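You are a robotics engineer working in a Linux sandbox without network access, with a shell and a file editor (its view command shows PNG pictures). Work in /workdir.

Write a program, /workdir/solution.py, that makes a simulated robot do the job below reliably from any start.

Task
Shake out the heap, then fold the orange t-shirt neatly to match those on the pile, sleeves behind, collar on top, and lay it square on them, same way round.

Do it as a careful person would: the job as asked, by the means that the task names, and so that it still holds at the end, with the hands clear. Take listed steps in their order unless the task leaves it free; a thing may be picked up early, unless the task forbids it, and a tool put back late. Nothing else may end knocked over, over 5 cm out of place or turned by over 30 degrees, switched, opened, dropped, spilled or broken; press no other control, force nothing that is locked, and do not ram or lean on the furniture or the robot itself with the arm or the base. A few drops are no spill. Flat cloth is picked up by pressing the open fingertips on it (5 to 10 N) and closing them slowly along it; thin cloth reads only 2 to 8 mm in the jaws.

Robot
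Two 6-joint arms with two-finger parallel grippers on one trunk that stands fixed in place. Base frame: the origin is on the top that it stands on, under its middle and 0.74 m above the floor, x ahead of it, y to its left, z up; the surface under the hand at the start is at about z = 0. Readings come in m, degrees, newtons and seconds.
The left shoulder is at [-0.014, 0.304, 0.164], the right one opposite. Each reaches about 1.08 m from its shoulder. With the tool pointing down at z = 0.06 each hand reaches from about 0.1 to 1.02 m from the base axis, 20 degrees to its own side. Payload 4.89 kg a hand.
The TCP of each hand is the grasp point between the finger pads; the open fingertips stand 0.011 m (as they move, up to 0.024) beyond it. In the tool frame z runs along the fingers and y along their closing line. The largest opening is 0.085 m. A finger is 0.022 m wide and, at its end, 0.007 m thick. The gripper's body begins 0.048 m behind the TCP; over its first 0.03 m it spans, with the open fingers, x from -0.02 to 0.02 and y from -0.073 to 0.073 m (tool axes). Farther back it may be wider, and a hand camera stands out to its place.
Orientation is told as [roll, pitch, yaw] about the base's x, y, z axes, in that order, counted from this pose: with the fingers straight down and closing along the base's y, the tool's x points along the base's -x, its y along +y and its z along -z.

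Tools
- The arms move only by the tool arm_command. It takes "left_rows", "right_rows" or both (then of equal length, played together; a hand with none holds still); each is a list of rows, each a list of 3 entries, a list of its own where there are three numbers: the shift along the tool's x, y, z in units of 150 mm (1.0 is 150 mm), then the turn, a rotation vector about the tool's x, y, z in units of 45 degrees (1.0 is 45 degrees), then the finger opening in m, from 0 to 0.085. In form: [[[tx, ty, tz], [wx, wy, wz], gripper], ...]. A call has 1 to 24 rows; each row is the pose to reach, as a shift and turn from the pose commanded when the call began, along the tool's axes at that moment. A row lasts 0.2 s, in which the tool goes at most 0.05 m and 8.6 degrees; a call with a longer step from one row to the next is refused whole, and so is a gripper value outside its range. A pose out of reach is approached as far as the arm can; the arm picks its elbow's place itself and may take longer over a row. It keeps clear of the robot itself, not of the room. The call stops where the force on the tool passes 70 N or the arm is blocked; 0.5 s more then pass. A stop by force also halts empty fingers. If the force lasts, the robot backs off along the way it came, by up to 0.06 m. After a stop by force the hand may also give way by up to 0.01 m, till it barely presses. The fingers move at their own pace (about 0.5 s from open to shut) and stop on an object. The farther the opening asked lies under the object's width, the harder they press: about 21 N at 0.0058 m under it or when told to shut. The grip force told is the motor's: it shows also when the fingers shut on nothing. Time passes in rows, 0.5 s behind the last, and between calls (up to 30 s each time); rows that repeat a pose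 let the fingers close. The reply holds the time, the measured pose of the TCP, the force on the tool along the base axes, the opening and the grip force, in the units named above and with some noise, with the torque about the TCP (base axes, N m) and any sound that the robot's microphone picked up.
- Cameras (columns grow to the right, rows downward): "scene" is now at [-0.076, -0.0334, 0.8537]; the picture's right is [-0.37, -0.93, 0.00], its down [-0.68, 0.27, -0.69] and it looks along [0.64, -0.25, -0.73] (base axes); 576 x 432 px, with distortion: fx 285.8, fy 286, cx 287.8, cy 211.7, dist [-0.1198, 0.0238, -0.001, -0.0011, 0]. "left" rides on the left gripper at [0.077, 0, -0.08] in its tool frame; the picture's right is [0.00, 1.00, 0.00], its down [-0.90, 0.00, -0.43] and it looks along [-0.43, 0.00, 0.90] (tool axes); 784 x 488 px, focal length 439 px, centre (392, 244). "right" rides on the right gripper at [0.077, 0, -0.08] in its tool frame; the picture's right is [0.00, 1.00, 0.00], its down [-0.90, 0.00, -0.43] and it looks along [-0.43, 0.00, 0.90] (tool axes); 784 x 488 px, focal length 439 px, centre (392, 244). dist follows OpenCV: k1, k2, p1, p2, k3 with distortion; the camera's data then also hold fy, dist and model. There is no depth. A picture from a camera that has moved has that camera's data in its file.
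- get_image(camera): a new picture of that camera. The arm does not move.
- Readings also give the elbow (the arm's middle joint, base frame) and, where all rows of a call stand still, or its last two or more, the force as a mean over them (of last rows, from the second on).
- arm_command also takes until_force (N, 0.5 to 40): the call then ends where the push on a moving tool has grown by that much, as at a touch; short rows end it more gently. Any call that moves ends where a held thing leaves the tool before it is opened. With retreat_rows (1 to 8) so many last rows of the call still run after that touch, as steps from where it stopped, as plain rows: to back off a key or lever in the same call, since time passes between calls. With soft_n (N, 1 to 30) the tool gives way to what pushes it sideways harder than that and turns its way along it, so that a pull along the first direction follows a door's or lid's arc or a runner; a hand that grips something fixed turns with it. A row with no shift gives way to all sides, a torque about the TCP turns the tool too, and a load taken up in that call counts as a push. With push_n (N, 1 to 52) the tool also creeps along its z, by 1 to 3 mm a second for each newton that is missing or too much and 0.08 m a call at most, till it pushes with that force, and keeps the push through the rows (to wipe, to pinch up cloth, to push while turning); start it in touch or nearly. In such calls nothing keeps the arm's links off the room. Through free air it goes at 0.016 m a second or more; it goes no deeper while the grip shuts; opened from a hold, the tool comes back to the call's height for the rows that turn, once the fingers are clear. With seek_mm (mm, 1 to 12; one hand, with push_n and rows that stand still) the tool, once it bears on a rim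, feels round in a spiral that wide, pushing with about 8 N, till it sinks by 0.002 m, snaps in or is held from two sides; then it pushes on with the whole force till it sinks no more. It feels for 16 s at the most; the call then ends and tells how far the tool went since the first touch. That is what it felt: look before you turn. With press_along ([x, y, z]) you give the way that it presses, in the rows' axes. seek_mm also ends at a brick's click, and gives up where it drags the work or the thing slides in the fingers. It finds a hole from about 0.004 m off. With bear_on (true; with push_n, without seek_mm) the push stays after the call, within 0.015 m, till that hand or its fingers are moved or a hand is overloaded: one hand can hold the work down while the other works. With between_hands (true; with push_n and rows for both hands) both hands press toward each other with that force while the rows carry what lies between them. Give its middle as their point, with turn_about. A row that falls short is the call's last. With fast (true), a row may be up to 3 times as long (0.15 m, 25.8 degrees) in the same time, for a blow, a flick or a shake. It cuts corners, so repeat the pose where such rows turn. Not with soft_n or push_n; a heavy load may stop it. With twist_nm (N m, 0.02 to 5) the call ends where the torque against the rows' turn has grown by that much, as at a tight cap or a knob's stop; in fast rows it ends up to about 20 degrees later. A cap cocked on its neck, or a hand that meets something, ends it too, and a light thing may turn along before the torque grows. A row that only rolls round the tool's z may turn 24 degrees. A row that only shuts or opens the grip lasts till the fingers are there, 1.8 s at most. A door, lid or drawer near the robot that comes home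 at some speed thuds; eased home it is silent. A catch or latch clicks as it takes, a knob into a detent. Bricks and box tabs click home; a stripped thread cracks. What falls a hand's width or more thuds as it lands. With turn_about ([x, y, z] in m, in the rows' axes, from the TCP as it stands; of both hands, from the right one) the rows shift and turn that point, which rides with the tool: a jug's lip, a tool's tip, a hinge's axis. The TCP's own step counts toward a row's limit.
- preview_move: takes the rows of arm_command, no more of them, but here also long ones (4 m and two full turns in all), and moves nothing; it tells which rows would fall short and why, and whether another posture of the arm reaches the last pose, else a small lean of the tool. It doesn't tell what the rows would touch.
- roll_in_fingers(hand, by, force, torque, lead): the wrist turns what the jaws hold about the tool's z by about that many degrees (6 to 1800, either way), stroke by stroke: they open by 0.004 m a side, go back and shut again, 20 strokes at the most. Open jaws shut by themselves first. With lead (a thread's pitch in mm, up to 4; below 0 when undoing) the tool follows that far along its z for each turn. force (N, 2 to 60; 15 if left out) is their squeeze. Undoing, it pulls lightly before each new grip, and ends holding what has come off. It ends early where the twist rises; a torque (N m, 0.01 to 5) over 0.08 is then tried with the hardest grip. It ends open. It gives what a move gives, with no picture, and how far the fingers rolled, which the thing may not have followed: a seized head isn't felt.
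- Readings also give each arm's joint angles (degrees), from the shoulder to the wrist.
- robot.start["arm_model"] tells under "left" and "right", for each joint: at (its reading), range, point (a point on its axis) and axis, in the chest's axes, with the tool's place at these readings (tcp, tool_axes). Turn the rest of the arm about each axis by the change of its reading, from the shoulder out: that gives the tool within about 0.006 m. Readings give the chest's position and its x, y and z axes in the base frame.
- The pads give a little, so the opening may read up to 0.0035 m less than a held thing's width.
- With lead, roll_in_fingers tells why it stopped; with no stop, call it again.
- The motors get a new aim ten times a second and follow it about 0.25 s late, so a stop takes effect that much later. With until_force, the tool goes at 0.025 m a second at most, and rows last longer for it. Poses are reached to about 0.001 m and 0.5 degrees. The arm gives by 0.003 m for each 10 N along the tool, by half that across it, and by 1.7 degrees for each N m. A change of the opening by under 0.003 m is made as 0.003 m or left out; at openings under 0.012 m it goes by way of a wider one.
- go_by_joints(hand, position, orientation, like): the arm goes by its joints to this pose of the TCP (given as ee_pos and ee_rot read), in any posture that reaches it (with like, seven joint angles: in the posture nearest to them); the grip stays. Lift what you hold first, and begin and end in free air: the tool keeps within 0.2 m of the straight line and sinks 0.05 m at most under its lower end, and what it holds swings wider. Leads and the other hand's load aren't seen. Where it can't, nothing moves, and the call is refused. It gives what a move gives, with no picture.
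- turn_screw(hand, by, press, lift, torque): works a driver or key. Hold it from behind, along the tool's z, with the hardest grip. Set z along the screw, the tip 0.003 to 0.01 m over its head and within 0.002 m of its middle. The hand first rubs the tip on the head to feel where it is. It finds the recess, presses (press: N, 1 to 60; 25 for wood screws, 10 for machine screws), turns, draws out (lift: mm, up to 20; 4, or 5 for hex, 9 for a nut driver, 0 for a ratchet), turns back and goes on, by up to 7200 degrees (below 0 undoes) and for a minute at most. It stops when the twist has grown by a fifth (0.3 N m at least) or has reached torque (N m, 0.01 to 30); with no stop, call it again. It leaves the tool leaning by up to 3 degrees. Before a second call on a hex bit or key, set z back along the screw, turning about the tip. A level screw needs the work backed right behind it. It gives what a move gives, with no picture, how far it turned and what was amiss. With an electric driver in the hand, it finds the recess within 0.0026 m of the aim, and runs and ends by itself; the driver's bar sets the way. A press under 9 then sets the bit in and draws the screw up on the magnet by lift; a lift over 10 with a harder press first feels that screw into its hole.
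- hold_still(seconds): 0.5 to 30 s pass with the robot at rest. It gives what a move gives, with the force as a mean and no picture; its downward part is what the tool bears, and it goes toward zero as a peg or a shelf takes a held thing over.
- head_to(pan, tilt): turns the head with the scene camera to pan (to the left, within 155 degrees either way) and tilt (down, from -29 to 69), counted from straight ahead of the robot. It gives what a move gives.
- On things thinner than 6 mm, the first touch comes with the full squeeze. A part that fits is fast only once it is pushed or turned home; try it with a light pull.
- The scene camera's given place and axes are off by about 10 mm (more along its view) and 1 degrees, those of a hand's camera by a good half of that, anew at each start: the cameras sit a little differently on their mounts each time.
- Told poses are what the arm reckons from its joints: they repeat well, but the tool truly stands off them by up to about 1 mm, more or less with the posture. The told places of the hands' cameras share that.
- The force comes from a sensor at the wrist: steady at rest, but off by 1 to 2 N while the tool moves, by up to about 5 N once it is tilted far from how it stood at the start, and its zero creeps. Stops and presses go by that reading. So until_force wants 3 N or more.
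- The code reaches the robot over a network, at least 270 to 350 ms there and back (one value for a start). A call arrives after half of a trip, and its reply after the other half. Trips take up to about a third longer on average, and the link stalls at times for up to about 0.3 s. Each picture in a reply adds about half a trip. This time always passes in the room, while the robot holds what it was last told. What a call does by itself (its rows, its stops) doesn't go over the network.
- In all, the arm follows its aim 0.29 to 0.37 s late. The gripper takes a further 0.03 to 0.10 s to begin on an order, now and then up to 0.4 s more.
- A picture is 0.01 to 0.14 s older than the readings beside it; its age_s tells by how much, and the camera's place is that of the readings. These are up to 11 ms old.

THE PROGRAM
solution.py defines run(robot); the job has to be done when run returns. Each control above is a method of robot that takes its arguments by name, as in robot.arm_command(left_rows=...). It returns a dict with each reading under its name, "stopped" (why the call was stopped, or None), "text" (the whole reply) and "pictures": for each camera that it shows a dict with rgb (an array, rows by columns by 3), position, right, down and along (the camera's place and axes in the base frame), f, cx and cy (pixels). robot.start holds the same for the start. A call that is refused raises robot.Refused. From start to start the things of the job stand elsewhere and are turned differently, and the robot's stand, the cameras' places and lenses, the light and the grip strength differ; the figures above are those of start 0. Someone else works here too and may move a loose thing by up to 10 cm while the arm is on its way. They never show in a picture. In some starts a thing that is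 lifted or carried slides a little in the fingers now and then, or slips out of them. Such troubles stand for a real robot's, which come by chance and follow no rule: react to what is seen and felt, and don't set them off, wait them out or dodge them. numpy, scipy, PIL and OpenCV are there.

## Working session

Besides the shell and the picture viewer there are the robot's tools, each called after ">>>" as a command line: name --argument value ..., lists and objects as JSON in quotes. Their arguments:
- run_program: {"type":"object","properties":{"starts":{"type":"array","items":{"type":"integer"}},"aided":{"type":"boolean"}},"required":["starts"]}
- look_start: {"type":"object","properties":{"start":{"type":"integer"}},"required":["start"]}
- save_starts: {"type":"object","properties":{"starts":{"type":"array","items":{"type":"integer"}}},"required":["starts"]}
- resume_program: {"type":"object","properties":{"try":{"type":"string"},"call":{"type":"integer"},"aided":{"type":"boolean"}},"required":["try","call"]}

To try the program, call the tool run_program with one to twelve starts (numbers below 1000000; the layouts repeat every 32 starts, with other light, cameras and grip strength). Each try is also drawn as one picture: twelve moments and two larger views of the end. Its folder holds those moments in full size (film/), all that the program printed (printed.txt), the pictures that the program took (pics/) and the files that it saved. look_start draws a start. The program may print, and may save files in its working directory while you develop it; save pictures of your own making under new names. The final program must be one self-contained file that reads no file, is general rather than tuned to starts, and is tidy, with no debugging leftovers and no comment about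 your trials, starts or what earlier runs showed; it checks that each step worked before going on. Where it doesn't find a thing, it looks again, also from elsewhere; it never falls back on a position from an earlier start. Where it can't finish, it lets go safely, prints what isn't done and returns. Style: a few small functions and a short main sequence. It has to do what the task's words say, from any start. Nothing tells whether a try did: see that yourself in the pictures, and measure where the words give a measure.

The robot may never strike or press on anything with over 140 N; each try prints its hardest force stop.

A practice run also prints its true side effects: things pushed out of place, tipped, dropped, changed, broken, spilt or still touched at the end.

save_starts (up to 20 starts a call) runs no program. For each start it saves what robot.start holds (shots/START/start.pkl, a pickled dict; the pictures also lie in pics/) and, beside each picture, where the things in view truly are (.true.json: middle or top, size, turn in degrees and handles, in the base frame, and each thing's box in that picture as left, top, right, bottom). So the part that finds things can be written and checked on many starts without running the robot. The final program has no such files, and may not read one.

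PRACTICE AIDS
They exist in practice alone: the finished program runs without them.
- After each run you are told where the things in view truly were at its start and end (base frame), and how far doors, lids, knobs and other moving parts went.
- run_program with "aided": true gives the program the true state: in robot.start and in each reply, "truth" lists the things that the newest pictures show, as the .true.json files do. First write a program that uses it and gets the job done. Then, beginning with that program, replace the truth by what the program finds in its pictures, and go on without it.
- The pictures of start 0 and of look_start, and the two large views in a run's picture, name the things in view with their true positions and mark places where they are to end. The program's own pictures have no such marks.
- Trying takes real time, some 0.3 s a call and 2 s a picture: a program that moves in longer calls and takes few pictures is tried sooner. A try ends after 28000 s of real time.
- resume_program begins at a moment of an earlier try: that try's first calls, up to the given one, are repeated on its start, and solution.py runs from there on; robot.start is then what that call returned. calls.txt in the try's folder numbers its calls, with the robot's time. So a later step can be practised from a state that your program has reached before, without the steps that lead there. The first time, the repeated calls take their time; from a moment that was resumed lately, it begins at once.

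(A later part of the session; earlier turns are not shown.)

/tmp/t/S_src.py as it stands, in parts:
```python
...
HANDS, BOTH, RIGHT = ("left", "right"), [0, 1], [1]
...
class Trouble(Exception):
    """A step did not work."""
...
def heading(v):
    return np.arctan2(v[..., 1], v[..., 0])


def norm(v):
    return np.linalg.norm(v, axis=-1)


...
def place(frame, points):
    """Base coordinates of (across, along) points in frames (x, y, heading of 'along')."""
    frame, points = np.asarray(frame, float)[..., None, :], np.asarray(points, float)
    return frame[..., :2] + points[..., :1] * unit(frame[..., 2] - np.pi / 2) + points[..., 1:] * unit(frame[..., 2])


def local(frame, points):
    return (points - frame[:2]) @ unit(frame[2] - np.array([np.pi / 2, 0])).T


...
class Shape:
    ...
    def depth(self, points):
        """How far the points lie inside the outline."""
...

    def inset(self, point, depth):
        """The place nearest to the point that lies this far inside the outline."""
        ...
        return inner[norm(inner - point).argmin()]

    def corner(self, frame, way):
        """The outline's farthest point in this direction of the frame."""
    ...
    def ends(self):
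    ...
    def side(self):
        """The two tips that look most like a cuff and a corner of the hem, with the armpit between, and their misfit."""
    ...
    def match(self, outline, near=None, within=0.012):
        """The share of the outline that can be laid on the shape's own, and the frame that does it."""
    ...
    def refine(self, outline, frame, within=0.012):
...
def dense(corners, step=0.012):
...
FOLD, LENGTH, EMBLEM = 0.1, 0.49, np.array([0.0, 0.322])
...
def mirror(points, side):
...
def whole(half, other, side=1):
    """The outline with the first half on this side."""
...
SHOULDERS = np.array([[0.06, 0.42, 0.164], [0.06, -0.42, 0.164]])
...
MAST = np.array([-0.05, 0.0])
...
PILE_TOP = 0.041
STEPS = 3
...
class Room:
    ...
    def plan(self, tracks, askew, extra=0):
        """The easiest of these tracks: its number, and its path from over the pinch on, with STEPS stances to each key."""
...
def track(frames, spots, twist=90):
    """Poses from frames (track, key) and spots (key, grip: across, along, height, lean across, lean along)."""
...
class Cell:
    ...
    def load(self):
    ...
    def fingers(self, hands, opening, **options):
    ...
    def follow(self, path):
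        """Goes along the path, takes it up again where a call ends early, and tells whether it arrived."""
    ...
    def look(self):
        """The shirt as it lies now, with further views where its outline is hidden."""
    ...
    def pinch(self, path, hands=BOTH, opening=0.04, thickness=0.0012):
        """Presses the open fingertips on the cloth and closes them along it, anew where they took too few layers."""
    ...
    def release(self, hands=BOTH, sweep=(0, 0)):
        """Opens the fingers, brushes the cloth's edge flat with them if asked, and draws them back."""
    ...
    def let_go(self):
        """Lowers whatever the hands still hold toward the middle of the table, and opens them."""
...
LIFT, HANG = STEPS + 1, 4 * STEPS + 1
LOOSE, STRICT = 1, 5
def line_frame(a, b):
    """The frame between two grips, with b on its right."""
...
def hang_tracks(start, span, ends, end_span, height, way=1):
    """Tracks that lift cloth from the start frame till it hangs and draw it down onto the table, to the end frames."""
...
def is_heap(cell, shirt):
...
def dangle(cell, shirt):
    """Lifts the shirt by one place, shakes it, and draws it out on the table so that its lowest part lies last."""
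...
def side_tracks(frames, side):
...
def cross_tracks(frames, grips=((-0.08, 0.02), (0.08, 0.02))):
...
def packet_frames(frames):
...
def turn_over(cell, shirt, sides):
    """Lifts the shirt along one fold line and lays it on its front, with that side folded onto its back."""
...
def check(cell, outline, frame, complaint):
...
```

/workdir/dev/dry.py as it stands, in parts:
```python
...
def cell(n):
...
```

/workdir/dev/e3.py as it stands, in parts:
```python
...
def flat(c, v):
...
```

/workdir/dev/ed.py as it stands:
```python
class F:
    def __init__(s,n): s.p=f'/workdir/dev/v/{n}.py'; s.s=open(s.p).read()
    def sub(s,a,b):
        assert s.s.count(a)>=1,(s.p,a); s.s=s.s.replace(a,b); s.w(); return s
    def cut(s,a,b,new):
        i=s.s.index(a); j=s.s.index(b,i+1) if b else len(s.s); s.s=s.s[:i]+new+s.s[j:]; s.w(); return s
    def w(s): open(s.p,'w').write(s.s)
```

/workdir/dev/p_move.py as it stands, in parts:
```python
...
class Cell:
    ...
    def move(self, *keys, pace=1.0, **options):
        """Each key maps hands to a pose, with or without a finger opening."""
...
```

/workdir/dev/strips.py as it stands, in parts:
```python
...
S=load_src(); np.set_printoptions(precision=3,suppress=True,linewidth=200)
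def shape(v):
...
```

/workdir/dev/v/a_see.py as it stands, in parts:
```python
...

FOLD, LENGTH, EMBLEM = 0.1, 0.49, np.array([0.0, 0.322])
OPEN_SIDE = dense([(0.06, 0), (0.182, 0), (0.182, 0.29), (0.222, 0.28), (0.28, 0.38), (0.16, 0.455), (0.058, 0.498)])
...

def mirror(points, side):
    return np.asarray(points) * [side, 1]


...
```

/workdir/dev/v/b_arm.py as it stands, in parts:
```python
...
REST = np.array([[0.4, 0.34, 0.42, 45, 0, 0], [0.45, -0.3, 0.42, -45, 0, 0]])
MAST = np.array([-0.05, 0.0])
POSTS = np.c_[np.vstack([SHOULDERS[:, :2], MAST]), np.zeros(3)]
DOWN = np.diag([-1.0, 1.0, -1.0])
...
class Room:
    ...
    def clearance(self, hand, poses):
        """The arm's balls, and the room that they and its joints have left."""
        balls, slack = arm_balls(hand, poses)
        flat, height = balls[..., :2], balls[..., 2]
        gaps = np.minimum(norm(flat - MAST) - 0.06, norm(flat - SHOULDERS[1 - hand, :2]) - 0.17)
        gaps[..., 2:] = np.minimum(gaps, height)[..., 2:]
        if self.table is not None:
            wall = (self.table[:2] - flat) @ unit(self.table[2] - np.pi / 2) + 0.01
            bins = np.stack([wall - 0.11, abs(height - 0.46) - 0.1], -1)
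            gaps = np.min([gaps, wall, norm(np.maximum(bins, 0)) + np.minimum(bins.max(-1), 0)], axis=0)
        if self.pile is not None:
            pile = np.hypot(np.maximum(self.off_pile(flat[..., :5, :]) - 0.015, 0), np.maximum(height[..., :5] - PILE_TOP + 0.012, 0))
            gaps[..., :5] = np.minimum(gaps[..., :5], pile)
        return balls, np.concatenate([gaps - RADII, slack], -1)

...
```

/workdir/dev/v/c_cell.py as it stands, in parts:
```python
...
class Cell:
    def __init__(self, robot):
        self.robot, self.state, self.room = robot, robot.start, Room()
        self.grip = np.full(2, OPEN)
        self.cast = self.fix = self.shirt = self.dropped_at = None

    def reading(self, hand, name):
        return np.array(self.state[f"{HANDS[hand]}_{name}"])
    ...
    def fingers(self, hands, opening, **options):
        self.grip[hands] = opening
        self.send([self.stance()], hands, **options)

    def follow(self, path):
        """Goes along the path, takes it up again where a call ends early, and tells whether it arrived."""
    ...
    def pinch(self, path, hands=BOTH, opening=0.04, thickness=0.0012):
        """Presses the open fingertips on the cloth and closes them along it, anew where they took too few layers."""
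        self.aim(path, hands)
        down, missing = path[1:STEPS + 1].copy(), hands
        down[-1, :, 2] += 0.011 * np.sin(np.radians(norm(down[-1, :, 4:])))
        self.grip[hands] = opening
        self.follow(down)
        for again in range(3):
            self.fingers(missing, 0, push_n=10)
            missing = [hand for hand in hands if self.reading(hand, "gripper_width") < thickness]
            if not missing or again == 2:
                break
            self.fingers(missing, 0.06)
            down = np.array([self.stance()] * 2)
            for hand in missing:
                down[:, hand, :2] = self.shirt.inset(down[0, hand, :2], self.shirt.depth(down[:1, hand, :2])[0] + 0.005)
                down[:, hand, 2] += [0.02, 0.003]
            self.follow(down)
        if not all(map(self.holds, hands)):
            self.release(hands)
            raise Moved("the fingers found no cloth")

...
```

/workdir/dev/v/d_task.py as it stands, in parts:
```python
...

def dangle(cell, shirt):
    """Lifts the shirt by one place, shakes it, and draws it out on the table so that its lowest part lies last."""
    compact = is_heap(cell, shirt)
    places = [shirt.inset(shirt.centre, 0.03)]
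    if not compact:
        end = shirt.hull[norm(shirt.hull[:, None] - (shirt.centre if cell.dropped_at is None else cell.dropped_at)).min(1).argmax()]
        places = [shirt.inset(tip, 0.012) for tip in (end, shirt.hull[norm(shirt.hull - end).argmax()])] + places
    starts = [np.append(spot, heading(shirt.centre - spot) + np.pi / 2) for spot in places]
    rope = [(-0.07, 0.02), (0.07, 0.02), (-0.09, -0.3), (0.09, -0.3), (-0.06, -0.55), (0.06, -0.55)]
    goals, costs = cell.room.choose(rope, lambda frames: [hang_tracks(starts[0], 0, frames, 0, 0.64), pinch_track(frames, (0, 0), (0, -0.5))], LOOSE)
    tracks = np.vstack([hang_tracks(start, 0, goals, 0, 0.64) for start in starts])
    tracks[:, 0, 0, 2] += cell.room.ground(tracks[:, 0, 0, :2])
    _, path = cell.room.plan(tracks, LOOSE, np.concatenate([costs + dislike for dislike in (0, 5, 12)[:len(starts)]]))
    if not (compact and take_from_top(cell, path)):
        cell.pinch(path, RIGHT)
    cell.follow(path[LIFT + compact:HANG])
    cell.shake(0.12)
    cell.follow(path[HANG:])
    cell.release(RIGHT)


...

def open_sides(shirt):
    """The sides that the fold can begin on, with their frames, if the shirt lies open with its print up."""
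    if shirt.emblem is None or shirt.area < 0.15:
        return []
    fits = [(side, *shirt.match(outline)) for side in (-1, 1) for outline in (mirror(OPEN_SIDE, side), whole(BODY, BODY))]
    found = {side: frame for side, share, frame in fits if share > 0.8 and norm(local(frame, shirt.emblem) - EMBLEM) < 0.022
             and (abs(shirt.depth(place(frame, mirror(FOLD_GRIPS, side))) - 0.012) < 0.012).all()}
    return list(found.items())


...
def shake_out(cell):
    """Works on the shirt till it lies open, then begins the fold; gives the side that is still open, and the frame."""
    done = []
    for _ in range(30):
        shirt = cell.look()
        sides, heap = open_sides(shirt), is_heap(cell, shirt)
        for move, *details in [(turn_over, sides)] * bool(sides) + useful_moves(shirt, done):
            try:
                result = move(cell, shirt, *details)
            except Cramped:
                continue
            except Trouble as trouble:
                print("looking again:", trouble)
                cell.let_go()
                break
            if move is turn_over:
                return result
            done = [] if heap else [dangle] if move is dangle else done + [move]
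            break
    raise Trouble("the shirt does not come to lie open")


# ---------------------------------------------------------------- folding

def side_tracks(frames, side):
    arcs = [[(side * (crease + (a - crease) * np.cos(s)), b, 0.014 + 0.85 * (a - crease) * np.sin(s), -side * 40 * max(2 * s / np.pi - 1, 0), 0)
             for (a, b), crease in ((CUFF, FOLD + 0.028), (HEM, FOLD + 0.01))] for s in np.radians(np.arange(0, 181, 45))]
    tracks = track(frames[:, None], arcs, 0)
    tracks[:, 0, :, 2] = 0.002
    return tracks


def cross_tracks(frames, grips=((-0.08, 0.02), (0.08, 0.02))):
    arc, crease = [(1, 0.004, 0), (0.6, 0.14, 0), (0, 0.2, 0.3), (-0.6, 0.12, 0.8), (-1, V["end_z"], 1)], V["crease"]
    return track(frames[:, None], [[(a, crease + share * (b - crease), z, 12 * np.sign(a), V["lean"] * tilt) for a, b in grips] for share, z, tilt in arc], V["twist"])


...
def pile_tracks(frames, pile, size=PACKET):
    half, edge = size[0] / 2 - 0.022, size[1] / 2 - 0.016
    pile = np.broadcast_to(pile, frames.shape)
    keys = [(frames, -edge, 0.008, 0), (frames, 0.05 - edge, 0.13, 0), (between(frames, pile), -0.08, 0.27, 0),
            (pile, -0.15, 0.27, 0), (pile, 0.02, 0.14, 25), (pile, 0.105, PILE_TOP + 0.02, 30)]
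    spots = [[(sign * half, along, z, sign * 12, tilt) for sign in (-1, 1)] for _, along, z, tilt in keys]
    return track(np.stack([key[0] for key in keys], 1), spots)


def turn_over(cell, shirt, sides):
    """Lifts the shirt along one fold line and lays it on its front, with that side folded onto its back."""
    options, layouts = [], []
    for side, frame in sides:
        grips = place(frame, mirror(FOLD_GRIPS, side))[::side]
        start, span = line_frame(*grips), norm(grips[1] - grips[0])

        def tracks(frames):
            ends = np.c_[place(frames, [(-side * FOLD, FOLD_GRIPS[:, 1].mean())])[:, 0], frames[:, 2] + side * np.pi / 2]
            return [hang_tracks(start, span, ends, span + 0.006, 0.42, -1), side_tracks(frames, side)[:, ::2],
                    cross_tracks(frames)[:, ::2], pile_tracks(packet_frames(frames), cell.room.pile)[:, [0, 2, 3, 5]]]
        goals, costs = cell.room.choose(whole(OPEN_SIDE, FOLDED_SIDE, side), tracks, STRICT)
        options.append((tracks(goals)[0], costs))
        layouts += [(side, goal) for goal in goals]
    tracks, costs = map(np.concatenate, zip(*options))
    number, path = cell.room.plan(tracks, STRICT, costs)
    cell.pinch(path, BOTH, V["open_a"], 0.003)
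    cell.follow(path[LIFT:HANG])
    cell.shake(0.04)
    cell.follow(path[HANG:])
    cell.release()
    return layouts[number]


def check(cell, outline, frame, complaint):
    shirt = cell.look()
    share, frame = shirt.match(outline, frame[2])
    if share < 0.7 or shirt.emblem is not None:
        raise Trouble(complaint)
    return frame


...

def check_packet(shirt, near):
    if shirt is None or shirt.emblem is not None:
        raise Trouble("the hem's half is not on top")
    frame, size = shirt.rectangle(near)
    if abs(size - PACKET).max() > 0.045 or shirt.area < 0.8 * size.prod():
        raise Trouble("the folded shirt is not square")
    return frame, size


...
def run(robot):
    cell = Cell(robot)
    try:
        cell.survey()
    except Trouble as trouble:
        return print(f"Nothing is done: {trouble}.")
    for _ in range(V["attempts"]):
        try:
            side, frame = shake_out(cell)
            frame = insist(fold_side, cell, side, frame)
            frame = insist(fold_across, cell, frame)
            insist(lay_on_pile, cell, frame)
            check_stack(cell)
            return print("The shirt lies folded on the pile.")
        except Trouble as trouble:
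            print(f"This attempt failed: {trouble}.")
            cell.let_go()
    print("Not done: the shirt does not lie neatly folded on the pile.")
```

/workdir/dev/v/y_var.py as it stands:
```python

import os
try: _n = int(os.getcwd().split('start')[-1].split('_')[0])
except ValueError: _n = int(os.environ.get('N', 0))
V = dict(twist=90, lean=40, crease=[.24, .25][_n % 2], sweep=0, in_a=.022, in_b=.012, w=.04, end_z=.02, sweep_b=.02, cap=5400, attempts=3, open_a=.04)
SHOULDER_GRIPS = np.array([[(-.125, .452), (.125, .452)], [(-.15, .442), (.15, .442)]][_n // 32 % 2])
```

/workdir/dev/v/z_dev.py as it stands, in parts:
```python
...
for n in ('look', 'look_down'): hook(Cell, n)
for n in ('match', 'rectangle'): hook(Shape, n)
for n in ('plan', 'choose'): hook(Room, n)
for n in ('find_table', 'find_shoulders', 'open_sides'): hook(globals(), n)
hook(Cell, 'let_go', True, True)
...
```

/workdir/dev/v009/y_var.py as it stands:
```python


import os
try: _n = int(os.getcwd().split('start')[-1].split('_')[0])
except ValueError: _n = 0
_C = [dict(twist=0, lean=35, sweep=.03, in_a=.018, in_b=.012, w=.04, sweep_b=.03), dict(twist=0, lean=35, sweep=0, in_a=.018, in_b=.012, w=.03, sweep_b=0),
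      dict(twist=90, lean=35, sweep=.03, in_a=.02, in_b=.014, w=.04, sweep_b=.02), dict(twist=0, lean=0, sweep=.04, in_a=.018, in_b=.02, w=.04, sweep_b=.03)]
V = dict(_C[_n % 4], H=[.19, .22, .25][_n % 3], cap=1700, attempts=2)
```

View /tmp/m.jpg

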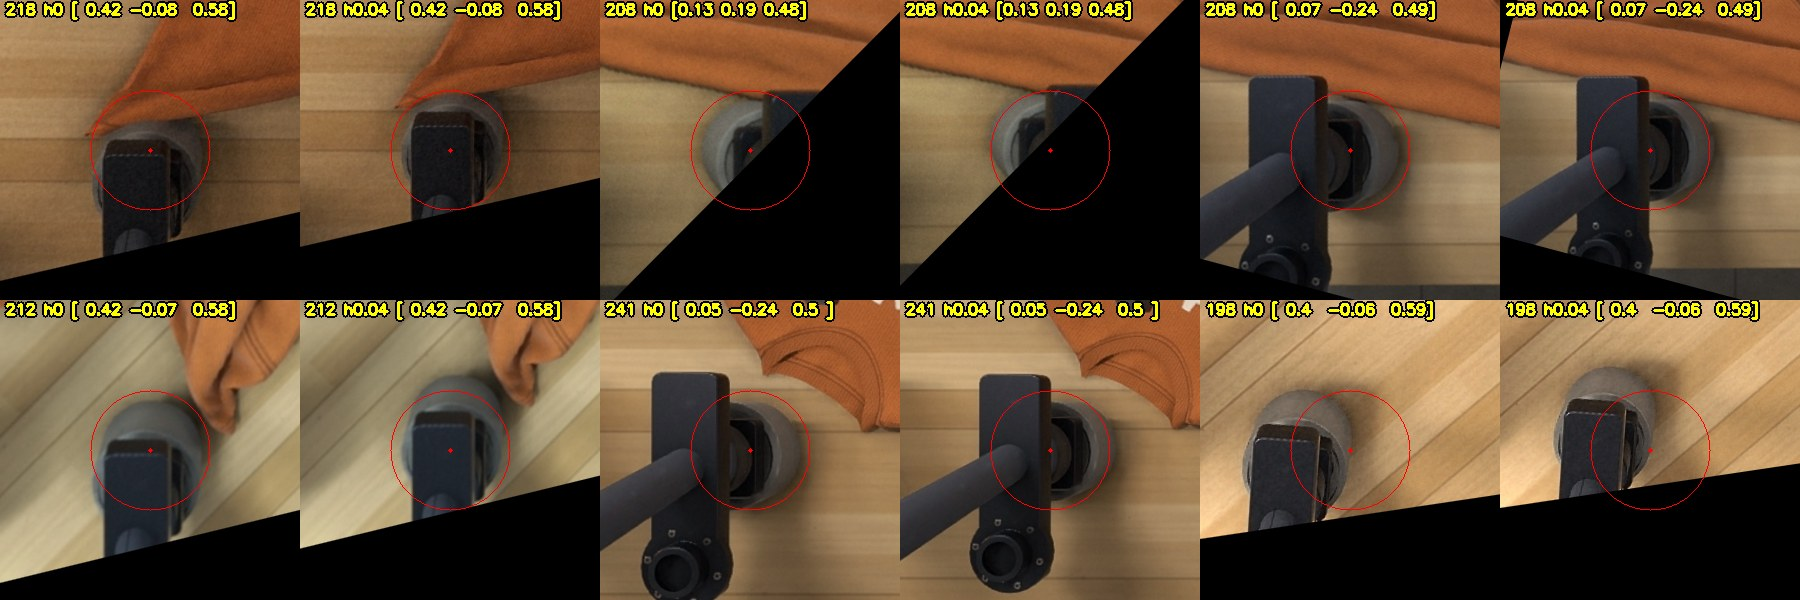

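```bash
cd /workdir; cp -r dev/v dev/v012; cat > /tmp/e.py <<'E'
import sys; sys.path.insert(0,'/workdir/dev')
from ed import F
f=F('a_see')
f.cut('FOLD, LENGTH, EMBLEM','def mirror','''FOLD, LENGTH, EMBLEM, NAPE = 0.104, 0.49, np.array([0.0, 0.322]), np.array([0.0, 0.48])
SHOULDER = dense([NAPE, (0.03, 0.483), (0.055, 0.495), (0.07, 0.485), (0.152, 0.455)], 0.006)
SLEEVE = dense([(0.16, 0.452), (0.28, 0.378), (0.222, 0.28)])
WAIST = dense([(0, 0), (0.175, 0), (0.175, 0.12)])
BODY = np.vstack([WAIST, dense([(0.175, 0.12), (0.175, 0.2)]), SHOULDER[-6::-2]])
OPEN_SIDE = dense([(0.06, 0.005), (0.177, 0.005), (0.177, 0.29), (0.218, 0.28), (0.272, 0.38), (0.16, 0.455), (0.058, 0.498)])
FOLDED_SIDE = dense([(0.03, 0.005), (FOLD, 0.005), (FOLD, 0.476), (0.058, 0.498)])
CUFF, HEM = np.array([0.25, 0.368]), np.array([0.163, 0.018])
FOLD_GRIPS, PACKET = np.array([(FOLD + 0.006, 0.461), (FOLD + 0.004, 0.015)]), np.array([0.207, 0.24])


''')
f=F('b_arm')
f.sub('''MAST = np.array([-0.05, 0.0])
POSTS = np.c_[np.vstack([SHOULDERS[:, :2], MAST]), np.zeros(3)]''','''MAST = np.array([-0.05, 0.0])
POSTS = np.vstack([SHOULDERS * [1, 1, 0], [0, 0, 0.1]])''')
f.sub('''        gaps = np.minimum(norm(flat - MAST) - 0.06, norm(flat - SHOULDERS[1 - hand, :2]) - 0.17)
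''','''        foot = np.maximum(norm(flat) - 0.072, height - 0.12)
        gaps = np.min([foot, norm(flat - MAST) - 0.06, norm(flat - SHOULDERS[1 - hand, :2]) - 0.17], axis=0)
''')
f=F('c_cell')
f.sub('''        self.grip[hands] = opening
        self.follow(down)
        for again''','''        self.grip[hands] = opening
        if not self.follow(down):
            raise Trouble("the hands did not get down to the shirt")
        for again''')
f.sub('self.fingers(missing, 0.06)','self.fingers(missing, opening + 0.015)')
f.sub('''        self.cast = self.fix = self.shirt = self.dropped_at = None
''','''        self.cast = self.fix = self.shirt = self.dropped_at = None
        self.moves_left = 40
''')
f=F('d_task')
f.sub('def dangle(cell, shirt):','def dangle(cell, shirt, misses):')
f.sub('''    starts = [np.append(spot, heading(shirt.centre - spot) + np.pi / 2) for spot in places]''','''    starts = [np.append(spot, heading(shirt.centre - spot) + np.pi / 2) for spot in np.roll(places, -misses, axis=0)]''')
f.cut('def open_sides','# ---------------------------------------------------------------- folding','''def fold_lines(shirt):
    """For each side the grips at the shoulder and at the hem, if the shirt lies open with its print up."""
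    if shirt.emblem is None or shirt.area < 0.155:
        return []
    frame = shirt.match(whole(BODY, BODY), within=0.02)[1]
    top_share, top = shirt.refine(whole(SHOULDER, SHOULDER), frame, 0.008)
    hem_share, hem = shirt.refine(whole(WAIST, WAIST), frame)
    askew = abs(local(hem, place(top, [NAPE])[0]) - NAPE) > [0.02, 0.026]
    if min(top_share, hem_share) < 0.9 or askew.any() or norm(local(top, shirt.emblem) - EMBLEM) > 0.02:
        return []
    return [(side, place([top, hem], mirror(FOLD_GRIPS, side)[:, None])[:, 0]) for side in (-1, 1)]


def find_shoulders(shirt):
    """The shirt's frame if its collar and both shoulders lie flat."""
    fits = [shirt.match(whole(np.vstack([SHOULDER, SLEEVE]), SHOULDER, side), within=0.006) for side in (-1, 1)]
    body_share, frame = shirt.match(whole(BODY, BODY), within=0.02)
    top_share, top = shirt.refine(whole(SHOULDER, SHOULDER), frame, 0.008)
    share, frame = max(fits + [(top_share * min(body_share, 0.75), top)], key=lambda fit: fit[0])
    return frame if share > 0.62 and (shirt.depth(place(frame, SHOULDER_GRIPS)) > 0).all() else None


def useful_moves(shirt, done):
    """The moves that would open the shirt further, best first, given those done since it lay in a heap."""
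    moves, last = [], done[-1] if done else None
    if len(done) >= 7 and dangle not in done[-7:]:
        return moves
    if shirt.area > 0.07:
        frame = find_shoulders(shirt)
        moves += [(spread_by_shoulders, frame)] * (frame is not None)
        moves += [(spread_by_side,)] * bool(shirt.side()[1] < (3.4 if shirt.area > 0.11 else 2.4) and last is not dangle)
        moves.sort(key=lambda move: move[0] is last and shirt.emblem is not None)
    long_enough = norm(np.subtract(*shirt.ends())) > (0.45 if done[-3:] == [dangle] * 3 else 0.485)
    return moves + [(spread_by_ends,)] * bool(long_enough and (last is dangle or shirt.area > 0.13))


def shake_out(cell):
    """Works on the shirt till it lies open, then begins the fold; gives the side that is still open, and the frame."""
    done, failed = [], []
    while cell.moves_left > 0:
        cell.moves_left -= 1
        shirt = cell.look()
        lines, heap = fold_lines(shirt), is_heap(cell, shirt)
        moves = [move for move in [(turn_over, lines)] * bool(lines) + useful_moves(shirt, done) if failed.count(move[0]) < 2]
        for move, *details in moves + [(dangle, failed.count(dangle))]:
            try:
                result = move(cell, shirt, *details)
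            except Cramped:
                continue
            except Trouble as trouble:
                print(f"Looking again: {trouble}.")
                failed.append(move)
                cell.let_go()
                break
            if move is turn_over:
                return result
            done, failed = [] if heap else done + [move], []
            break
    raise Trouble("the shirt does not come to lie open")


''')
f.cut('def side_tracks','def cross_tracks','''def side_tracks(frames, side, grips=(CUFF, HEM)):
    arcs = [[(side * (crease + (a - crease) * np.cos(s)), b, 0.014 + 0.85 * (a - crease) * np.sin(s), -side * 40 * max(2 * s / np.pi - 1, 0), 0)
             for (a, b), crease in zip(grips, (FOLD + V["cuff"], FOLD + 0.012))] for s in np.radians(np.arange(0, 181, 45))]
    tracks = track(frames[:, None], arcs, 0)
    tracks[:, 0, :, 2] = 0.002
    return tracks


''')
f.sub('(pile, 0.105, PILE_TOP + 0.02, 30)','(pile, 0.096, PILE_TOP + 0.02, 30)')
f.sub('(pile, -0.15, 0.27, 0), (pile, 0.02, 0.14, 25)','(pile, -0.155, 0.27, 0), (pile, 0.013, 0.14, 25)')
f.sub('def turn_over(cell, shirt, sides):','def turn_over(cell, shirt, lines):')
f.sub('''    for side, frame in sides:
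        grips = place(frame, mirror(FOLD_GRIPS, side))[::side]
        start, span = line_frame(*grips), norm(grips[1] - grips[0])
''','''    for side, grips in lines:
        start, span = line_frame(*grips[::side]), norm(grips[1] - grips[0])
''')
f.sub('hang_tracks(start, span, ends, span + 0.006, 0.42, -1)','hang_tracks(start, span, ends, min(span + 0.012, 0.452), 0.42, -1)')
f.cut('def check(cell','def check_packet','''def check(cell, outline, frame, least, complaint):
    share, frame = cell.look().match(outline, frame[2], 0.016)
    if share < least or cell.shirt.emblem is not None:
        raise Trouble(complaint)
    return frame


def carry(cell, tracks, opening, thickness, sweep=0.0):
    """Carries cloth along the tracks with both hands, and brushes on by a share of the way once it is down."""
    _, path = cell.room.plan(tracks, STRICT)
    cell.pinch(path, BOTH, opening, thickness)
    cell.follow(path[LIFT:])
    cell.release(BOTH, sweep * (path[-1] - path[STEPS])[:, :2])


def fold_side(cell, side, frame):
    """Folds the open side onto the back, by its cuff and its corner of the hem."""
    frame = check(cell, whole(OPEN_SIDE, FOLDED_SIDE, side), frame, 0.75, "the shirt did not come down flat")
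    shirt = cell.shirt
    frame = shirt.refine(whole(SHOULDER, FOLDED_SIDE[8:], side), frame, 0.008)[1]
    neck = shirt.refine(whole(SHOULDER, SHOULDER[:14], side), frame, 0.006)[1]
    tips = [shirt.inset(shirt.corner(frame, [side, along]), depth) for along, depth in ((0.1, V["cuff_in"]), (-1, 0.014))]
    grips = mirror(local(frame, np.array(tips)), side)
    if abs(local(frame, place(neck, [NAPE])[0])[0]) > 0.016 or norm(grips - [CUFF, HEM]).max() > 0.04:
        raise Trouble("the first fold is not straight")
    carry(cell, side_tracks(frame[None], side, grips), V["open_b"], 0.0012, 0.085)
    return frame


def fold_across(cell, frame):
    """Folds the hem's end over onto the collar's; gives the packet's frame."""
    frame = check(cell, whole(FOLDED_SIDE, FOLDED_SIDE), frame, 0.8, "the sides are not folded straight")
    spots = local(frame, cell.shirt.points)
    if abs(spots[:, 0]).max() > FOLD + 0.018:
        raise Trouble("a sleeve sticks out")
    sides = np.percentile(spots[abs(spots[:, 1] - 0.04) < 0.015, 0], [1, 99]) + [V["in_a"], -V["in_a"]]
    grips = [(across, spots[abs(spots[:, 0] - across) < 0.005, 1].min() + V["in_b"]) for across in sides]
    carry(cell, cross_tracks(frame[None], grips), V["w"], 0.0027)
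    return packet_frames(frame[None])[0]


''')
f.sub('print("looking again:", trouble)','print(f"Looking again: {trouble}.")')
f.sub('''    for _ in range(V["attempts"]):
        try:
''','''    while cell.moves_left > 0:
        try:
''')
f.sub('''            print(f"This attempt failed: {trouble}.")
''','''            print(f"This attempt failed: {trouble}.")
            cell.moves_left -= 2
''')
f=F('z_dev')
f.sub("'open_sides'","'fold_lines'").sub("for n in ('match', 'rectangle')","for n in ('rectangle',)")
f.sub("for n in ('find_table',","for n in ('check', 'find_table',")
open('/workdir/dev/v/y_var.py','w').write('''

import os
try: _n = int(os.getcwd().split('start')[-1].split('_')[0])
except ValueError: _n = int(os.environ.get('N', 0))
V = dict(twist=90, lean=40, crease=.243, in_a=.022, in_b=.012, w=.04, end_z=.02, cap=6000, open_a=.04)
V.update([dict(cuff=.024, cuff_in=.018, open_b=.04), dict(cuff=.02, cuff_in=.012, open_b=.028)][_n // 32 % 2])
SHOULDER_GRIPS = np.array([(-.14, .446), (.14, .446)])
''')
E
python3 /tmp/e.py; sh build.sh; python3 -c "import solution"
cat > /tmp/t.py <<'E'
import sys,re; sys.path.insert(0,'/workdir/dev')
from strips import *
for run in sorted(os.path.basename(r) for b in sys.argv[1:] for r in glob.glob(f'runs/{b}*')):
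    if '198' in run: continue
    out=[]
    for f in sorted(glob.glob(f'runs/{run}/view*.pkl')):
        k=int(f[-6:-4]); v=pickle.load(open(f,'rb'))
        if v['mask'] is None or v['height']>.01: continue
        s=shape(v)
        if s.area>.07: out.append(f"{k}:{s.area:.3f}{'e' if s.emblem is not None else ''}"+('A' if S.fold_lines(s) else '')+('S' if S.find_shoulders(s) is not None else ''))
    print(run[4:],*out,flush=True)
E
python3 /tmp/t.py 012
```

```text
start193 2:0.193eAS 3:0.142 4:0.099 11:0.072 12:0.122S 13:0.167eAS 14:0.170eS 15:0.163eAS 16:0.151e 17:0.177eAS 18:0.139 19:0.098
start205 5:0.111S 6:0.157e 7:0.174eAS 8:0.166eAS 9:0.161eS 10:0.170eAS 11:0.128 12:0.129 13:0.157eS 14:0.165eS 15:0.179eAS 16:0.133 17:0.088
start208 5:0.078 8:0.116S 9:0.156eS 10:0.167eS 11:0.167eAS 12:0.131 13:0.131 14:0.176eAS 15:0.135 16:0.093
start212 7:0.109 8:0.170S 9:0.164e 10:0.165eS 11:0.165eAS 12:0.178eAS 13:0.133 14:0.091
start218 10:0.096 11:0.074e 12:0.111e 13:0.113e 14:0.111e 15:0.114e 16:0.114e
start226 2:0.191eAS 3:0.141 4:0.096
start236 5:0.115 6:0.146e 7:0.155e 8:0.169eS 9:0.131 10:0.131 11:0.171eAS 12:0.136 13:0.092
start241 5:0.138 6:0.156e 7:0.166eS 8:0.170eAS 9:0.136 10:0.089
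start243 5:0.135 6:0.165 7:0.169 8:0.173eAS 9:0.171eS 10:0.134 11:0.091
start248 5:0.120S 6:0.115e 7:0.167eS 8:0.167eAS 9:0.171eS 10:0.132 11:0.132 12:0.169eS 13:0.171eAS 14:0.130 15:0.130 16:0.164eS 17:0.169eAS 18:0.128
start251 5:0.073 6:0.146eS 7:0.168eS 8:0.175eAS 9:0.134 10:0.091
```

```bash
cd /workdir; cat build.sh; wc -l dev/v/*.py; cat dev/v/a_see.py
```

```text
#!/bin/sh
cd /workdir/dev/v; cat a_see.py b_arm.py c_cell.py d_task.py y_var.py z_dev.py > /workdir/solution.py
  261 dev/v/a_see.py
  253 dev/v/b_arm.py
  245 dev/v/c_cell.py
  328 dev/v/d_task.py
    8 dev/v/y_var.py
   97 dev/v/z_dev.py
 1192 total
"""Shakes out a t-shirt, folds it like those on the pile and lays it on them."""
import contextlib
import itertools

import cv2
import numpy as np
from scipy import ndimage, optimize
from scipy.spatial.transform import Rotation

HANDS, BOTH, RIGHT = ("left", "right"), [0, 1], [1]
UP, RISE = np.eye(3)[2], np.eye(6)[2]
OPEN = 0.085


class Trouble(Exception):
    """A step did not work."""


class Cramped(Trouble):
    """The arms have no room for a move, so it was not begun."""


class Moved(Trouble):
    """The shirt is not where it was seen, or the fingers found nothing there."""


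def unit(angle):
    return np.stack([np.cos(angle), np.sin(angle)], -1)


def heading(v):
    return np.arctan2(v[..., 1], v[..., 0])


def norm(v):
    return np.linalg.norm(v, axis=-1)


def wrap(angle):
    return (angle + np.pi) % (2 * np.pi) - np.pi


def place(frame, points):
    """Base coordinates of (across, along) points in frames (x, y, heading of 'along')."""
    frame, points = np.asarray(frame, float)[..., None, :], np.asarray(points, float)
    return frame[..., :2] + points[..., :1] * unit(frame[..., 2] - np.pi / 2) + points[..., 1:] * unit(frame[..., 2])


def local(frame, points):
    return (points - frame[:2]) @ unit(frame[2] - np.array([np.pi / 2, 0])).T


# ---------------------------------------------------------------- pictures

CELL = 0.002
CORNER = np.array([-0.3, -1.0])
FINGER = np.array([(165, 315), (262, 315), (262, 410), (235, 488), (10, 488)])
GRID = np.stack(np.meshgrid(np.arange(700), np.arange(850)), -1) * CELL + CORNER


def sample(image, points):
    cells = np.clip(np.round((points - CORNER) / CELL).astype(int), 0, np.array(image.shape[::-1]) - 1)
    return image[cells[..., 1], cells[..., 0]]


def corrected(pic, fix):
    axes = np.array([pic["right"], pic["down"], pic["along"]])
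    right, down, along = Rotation.from_rotvec(fix[3:]).as_matrix() @ axes
    return dict(pic, position=pic["position"] + fix[:3] @ axes, right=right, down=down, along=along)


def in_picture(pic, points):
    rays = (points - pic["position"]) @ np.array([pic["right"], pic["down"], pic["along"]]).T
    return [pic["cx"], pic["cy"]] + pic["f"] * rays[..., :2] / np.maximum(rays[..., 2:], 0.02)


def read(image, pic, points):
    return ndimage.map_coordinates(image, in_picture(pic, points).T[::-1], order=1)


def tints(pic):
    """Per pixel: how red, how yellow and how bright it is."""
    log = np.log(cv2.GaussianBlur(pic["rgb"].astype("f4"), (0, 0), 1.0) + 4)
    return np.dstack([log[..., 0] - log[..., 1], log[..., 0] - log[..., 2], log[..., 0]])


def colour_cast(pics):
    """The camera's tint, read off its grey fingers."""
    return np.min([np.median(tints(pic)[400:470, np.r_[110:160, 625:675]], axis=(0, 1)) for pic in pics], axis=0) * [1, 1, 0]


def colours(pic):
    """Masks of a hand camera's picture: orange cloth, wood, white, and what is not screened off."""
    red, yellow, bright = (tints(pic) - pic["cast"]).transpose(2, 0, 1)
    free = np.ones(red.shape, "u1")
    for screen in (FINGER, FINGER * [-1, 1] + [783, 0], *pic.get("blind", [])):
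        cv2.fillConvexPoly(free, cv2.convexHull(screen.astype("i4")), 0)
    free = free > 0
    warm = free & (yellow > 0.17) & (bright > 3.5)
    cloth = warm & (yellow > 0.55) & np.where(bright > 5.53, yellow - red > 0.42, red > 0.44 - np.exp(bright) / 1800)
    return cloth, warm & ~cloth, free & ~warm & (bright > 4.3), free


def from_above(pics, height):
    """The masks on a level plane, each place taken from the picture that sees it best."""
    best, masks = np.zeros(GRID.shape[:2]), np.zeros((*GRID.shape[:2], 4), bool)
    for pic in pics:
        pixels = in_picture(pic, np.dstack([GRID, np.full(best.shape, height)])).astype("f4")
        seen = cv2.remap(np.dstack(colours(pic)).astype("f4"), pixels, None, cv2.INTER_LINEAR) > 0.5
        worth = seen @ [1, 1, 0.2, 0.2] / (1 + norm(GRID - pic["position"][:2]))
        masks[worth > best] = seen[worth > best]
        best = np.maximum(best, worth)
    cloth, wood, white, seen = masks.transpose(2, 0, 1)
    disc = cv2.getStructuringElement(cv2.MORPH_ELLIPSE, (51, 51))
    cloth = ndimage.binary_opening(cloth, iterations=2)
    white = white & ndimage.binary_fill_holes(cv2.morphologyEx(cloth.astype("u1"), cv2.MORPH_CLOSE, disc))
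    return ndimage.binary_fill_holes(ndimage.binary_closing(cloth | white, iterations=2)), wood, white, seen


def parts(mask, least=0.004):
    labels, _ = ndimage.label(ndimage.binary_opening(mask, iterations=2))
    areas = np.bincount(labels.ravel()) * CELL ** 2
    return [labels == k for k in np.argsort(-areas) if k and areas[k] > least]


def grain(pic, spots, size):
    """The wood's pattern at this scale, and the spots at which it shows."""
    blur, log = size * pic["f"] / pic["position"][2], np.log(pic["rgb"][..., 1:].sum(-1) + 8.0)
    cloth, _, _, free = colours(pic)
    clear = ndimage.distance_transform_edt(np.pad((free & ~cloth & (log > 4.6))[1:-1, 1:-1], 1))
    return cv2.GaussianBlur(log, (0, 0), blur) - cv2.GaussianBlur(log, (0, 0), 2.5 * blur), read(clear, pic, spots) > 4 * blur + 8


def calibrate(pics):
    """How each hand camera sits on its mount, from the table's grain in pictures that they took by turns."""
    top, fix = ndimage.binary_erosion(ndimage.binary_closing(from_above(pics[-2:], 0.0)[1], iterations=3), iterations=10), np.zeros(12)
    for step in (5, 3, 2):
        spots = GRID[::step, ::step][top[::step, ::step]] @ np.eye(2, 3)
        patterns, shown = zip(*(grain(pic, spots, 0.0017 * (step - 1)) for pic in pics))
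        shown = np.array(shown) & (np.sum(shown, axis=0) > 1)

        def misfit(x):
            values = np.zeros(shown.shape)
            for k, pic in enumerate(pics):
                values[k, shown[k]] = read(patterns[k], corrected(pic, x.reshape(2, 6)[k % 2]), spots[shown[k]])
            errors = values - values.sum(0) / np.maximum(shown.sum(0), 1)
            return np.append(np.arctan(errors[shown] / 0.01), x / 0.002)
        fix = optimize.least_squares(misfit, fix, x_scale=0.01, max_nfev=15, ftol=1e-4).x
    return fix.reshape(2, 6)


def find_table(cloth, wood, seen):
    """A frame on the table's far right corner, with 'along' pointing over the far edge."""
    tops = parts(ndimage.binary_opening(ndimage.binary_closing(cloth | wood, iterations=3), iterations=6), 0.1)
    if not tops:
        return None
    rim = GRID[tops[0] & ~ndimage.binary_erosion(tops[0]) & ndimage.binary_erosion(seen, iterations=10)]

    def edge(angle):
        reach = rim @ unit(angle)
        counts, bins = np.histogram(reach, np.arange(GRID[tops[0]].mean(0) @ unit(angle) + 0.1, 1.5, 0.002))
        counts = np.convolve(counts, [1, 2, 3, 2, 1], "same")
        return counts.max(), bins[counts.argmax()] + 0.001
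    angle = max(np.radians(np.arange(-25, 65, 0.5)), key=lambda a: edge(a)[0] + edge(a - np.pi / 2)[0])
    return np.array([*(edge(angle)[1] * unit(angle) + edge(angle - np.pi / 2)[1] * unit(angle - np.pi / 2)), angle])


class Shape:
    """The silhouette of a piece of cloth, with the middle of its round print if that shows."""

    def __init__(self, mask, white):
        self.points, self.area = GRID[mask], mask.sum() * CELL ** 2
        self.centre = self.points.mean(0)
        self.field = CELL * (ndimage.distance_transform_edt(mask) - ndimage.distance_transform_edt(~mask))
        self.hull = cv2.convexHull(self.points.astype("f4"))[:, 0].astype(float)
        self.white = GRID[ndimage.binary_opening(white & (self.field > 0.006))]
        prints = parts(ndimage.binary_fill_holes(ndimage.binary_closing(white & mask, iterations=3)), 0.002)
        self.emblem = GRID[prints[0]].mean(0) if prints else None

    def depth(self, points):
        """How far the points lie inside the outline."""
        return ndimage.map_coordinates(self.field, np.moveaxis((points - CORNER) / CELL, -1, 0)[::-1], order=1, mode="nearest")

    def inset(self, point, depth):
        """The place nearest to the point that lies this far inside the outline."""
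        inner = self.points[sample(self.field, self.points) >= min(depth, self.field.max())]
        return inner[norm(inner - point).argmin()]

    def corner(self, frame, way):
        """The outline's farthest point in this direction of the frame."""
        return self.hull[(local(frame, self.hull) @ way).argmax()]

    def ends(self):
        gaps = norm(self.hull[:, None] - self.hull)
        return self.hull[list(np.unravel_index(gaps.argmax(), gaps.shape))]

    def side(self):
        """The two tips that look most like a cuff and a corner of the hem, with the armpit between, and their misfit."""
        around = np.vstack([radius * unit(np.arange(24) * np.pi / 12) for radius in (0.03, 0.05)])
        blunt = np.maximum((self.depth(self.hull[:, None] + around) > 0).mean(1) - 0.27, 0)
        gaps = -self.depth(np.linspace(self.hull[:, None], self.hull[None], 13, axis=2))
        misfit = abs(gaps - np.interp(np.linspace(0, 1, 13), [0, 0.3, 1], [0, 0.05, 0])).mean(-1) / 0.01
        misfit += abs(norm(self.hull[:, None] - self.hull) - 0.385) / 0.05 + (blunt[:, None] + blunt) / 0.15
        return self.hull[list(np.unravel_index(misfit.argmin(), misfit.shape))], misfit.min()

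    def rectangle(self, near):
        """The frame and size of the rectangle that the shape fills best, headed about as given."""
        def bounds(angle):
            return np.percentile(local(np.array([0, 0, angle]), self.points[::3]), [1, 99], axis=0)
        angle = min(near + np.radians(np.arange(-45, 45)), key=lambda a: np.ptp(bounds(a), axis=0).prod())
        return np.array([*place([0, 0, angle], [bounds(angle).mean(0)])[0], angle]), np.ptp(bounds(angle), axis=0) / 0.98

    def match(self, outline, near=None, within=0.012):
        """The share of the outline that can be laid on the shape's own, and the frame that does it."""
        headings = np.radians(np.arange(0, 360, 4)) if near is None else near + np.radians(np.arange(-60, 61, 4))
        spots = self.centre + np.stack(np.meshgrid(*[np.arange(-0.15, 0.151, 0.012)] * 2), -1).reshape(-1, 2)
        frames = np.vstack([np.c_[spots - 0.28 * unit(angle), np.full(len(spots), angle)] for angle in headings])
        normals = np.gradient(outline, axis=0)[:, ::-1] * [1, -1]
        normals *= ((within + 0.006) * np.sign(normals[:, 0] @ outline[:, 0]) / norm(normals))[:, None]
        inner, outer = (sample(self.field, place(frames, (outline + k * normals)[::2])) for k in (-1, 1))
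        return self.refine(outline, frames[((inner > 0) & (outer < 0)).sum(1).argmax()], within)

    def refine(self, outline, frame, within=0.012):
        for scale in (1.6 * within, 0.5 * within):
            frame = optimize.least_squares(lambda f: self.depth(place(f, outline)), frame, loss="cauchy", f_scale=scale).x
        return np.mean(abs(self.depth(place(frame, outline))) < within), frame


# ---------------------------------------------------------------- the shirt's pattern

def dense(corners, step=0.012):
    corners = np.array(corners, float)
    run = np.append(0, np.cumsum(norm(np.diff(corners, axis=0))))
    return np.stack([np.interp(np.arange(0, run[-1], step), run, c) for c in corners.T], -1)


def filled(points):
    """Places spread over the area that the points span."""
    hull = cv2.convexHull(np.array(points, "f4"))[:, 0]
    rim = dense([*hull, hull[0]], 0.09)
    return np.vstack([hull, rim, (rim[::2] + rim.mean(0)) / 2, rim.mean(0)])


FOLD, LENGTH, EMBLEM, NAPE = 0.104, 0.49, np.array([0.0, 0.322]), np.array([0.0, 0.48])
SHOULDER = dense([NAPE, (0.03, 0.483), (0.055, 0.495), (0.07, 0.485), (0.152, 0.455)], 0.006)
SLEEVE = dense([(0.16, 0.452), (0.28, 0.378), (0.222, 0.28)])
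WAIST = dense([(0, 0), (0.175, 0), (0.175, 0.12)])
BODY = np.vstack([WAIST, dense([(0.175, 0.12), (0.175, 0.2)]), SHOULDER[-6::-2]])
OPEN_SIDE = dense([(0.06, 0.005), (0.177, 0.005), (0.177, 0.29), (0.218, 0.28), (0.272, 0.38), (0.16, 0.455), (0.058, 0.498)])
FOLDED_SIDE = dense([(0.03, 0.005), (FOLD, 0.005), (FOLD, 0.476), (0.058, 0.498)])
CUFF, HEM = np.array([0.25, 0.368]), np.array([0.163, 0.018])
FOLD_GRIPS, PACKET = np.array([(FOLD + 0.006, 0.461), (FOLD + 0.004, 0.015)]), np.array([0.207, 0.24])


def mirror(points, side):
    return np.asarray(points) * [side, 1]


def whole(half, other, side=1):
    """The outline with the first half on this side."""
    return np.vstack([mirror(other, -side)[::-1], mirror(half, side)])
```

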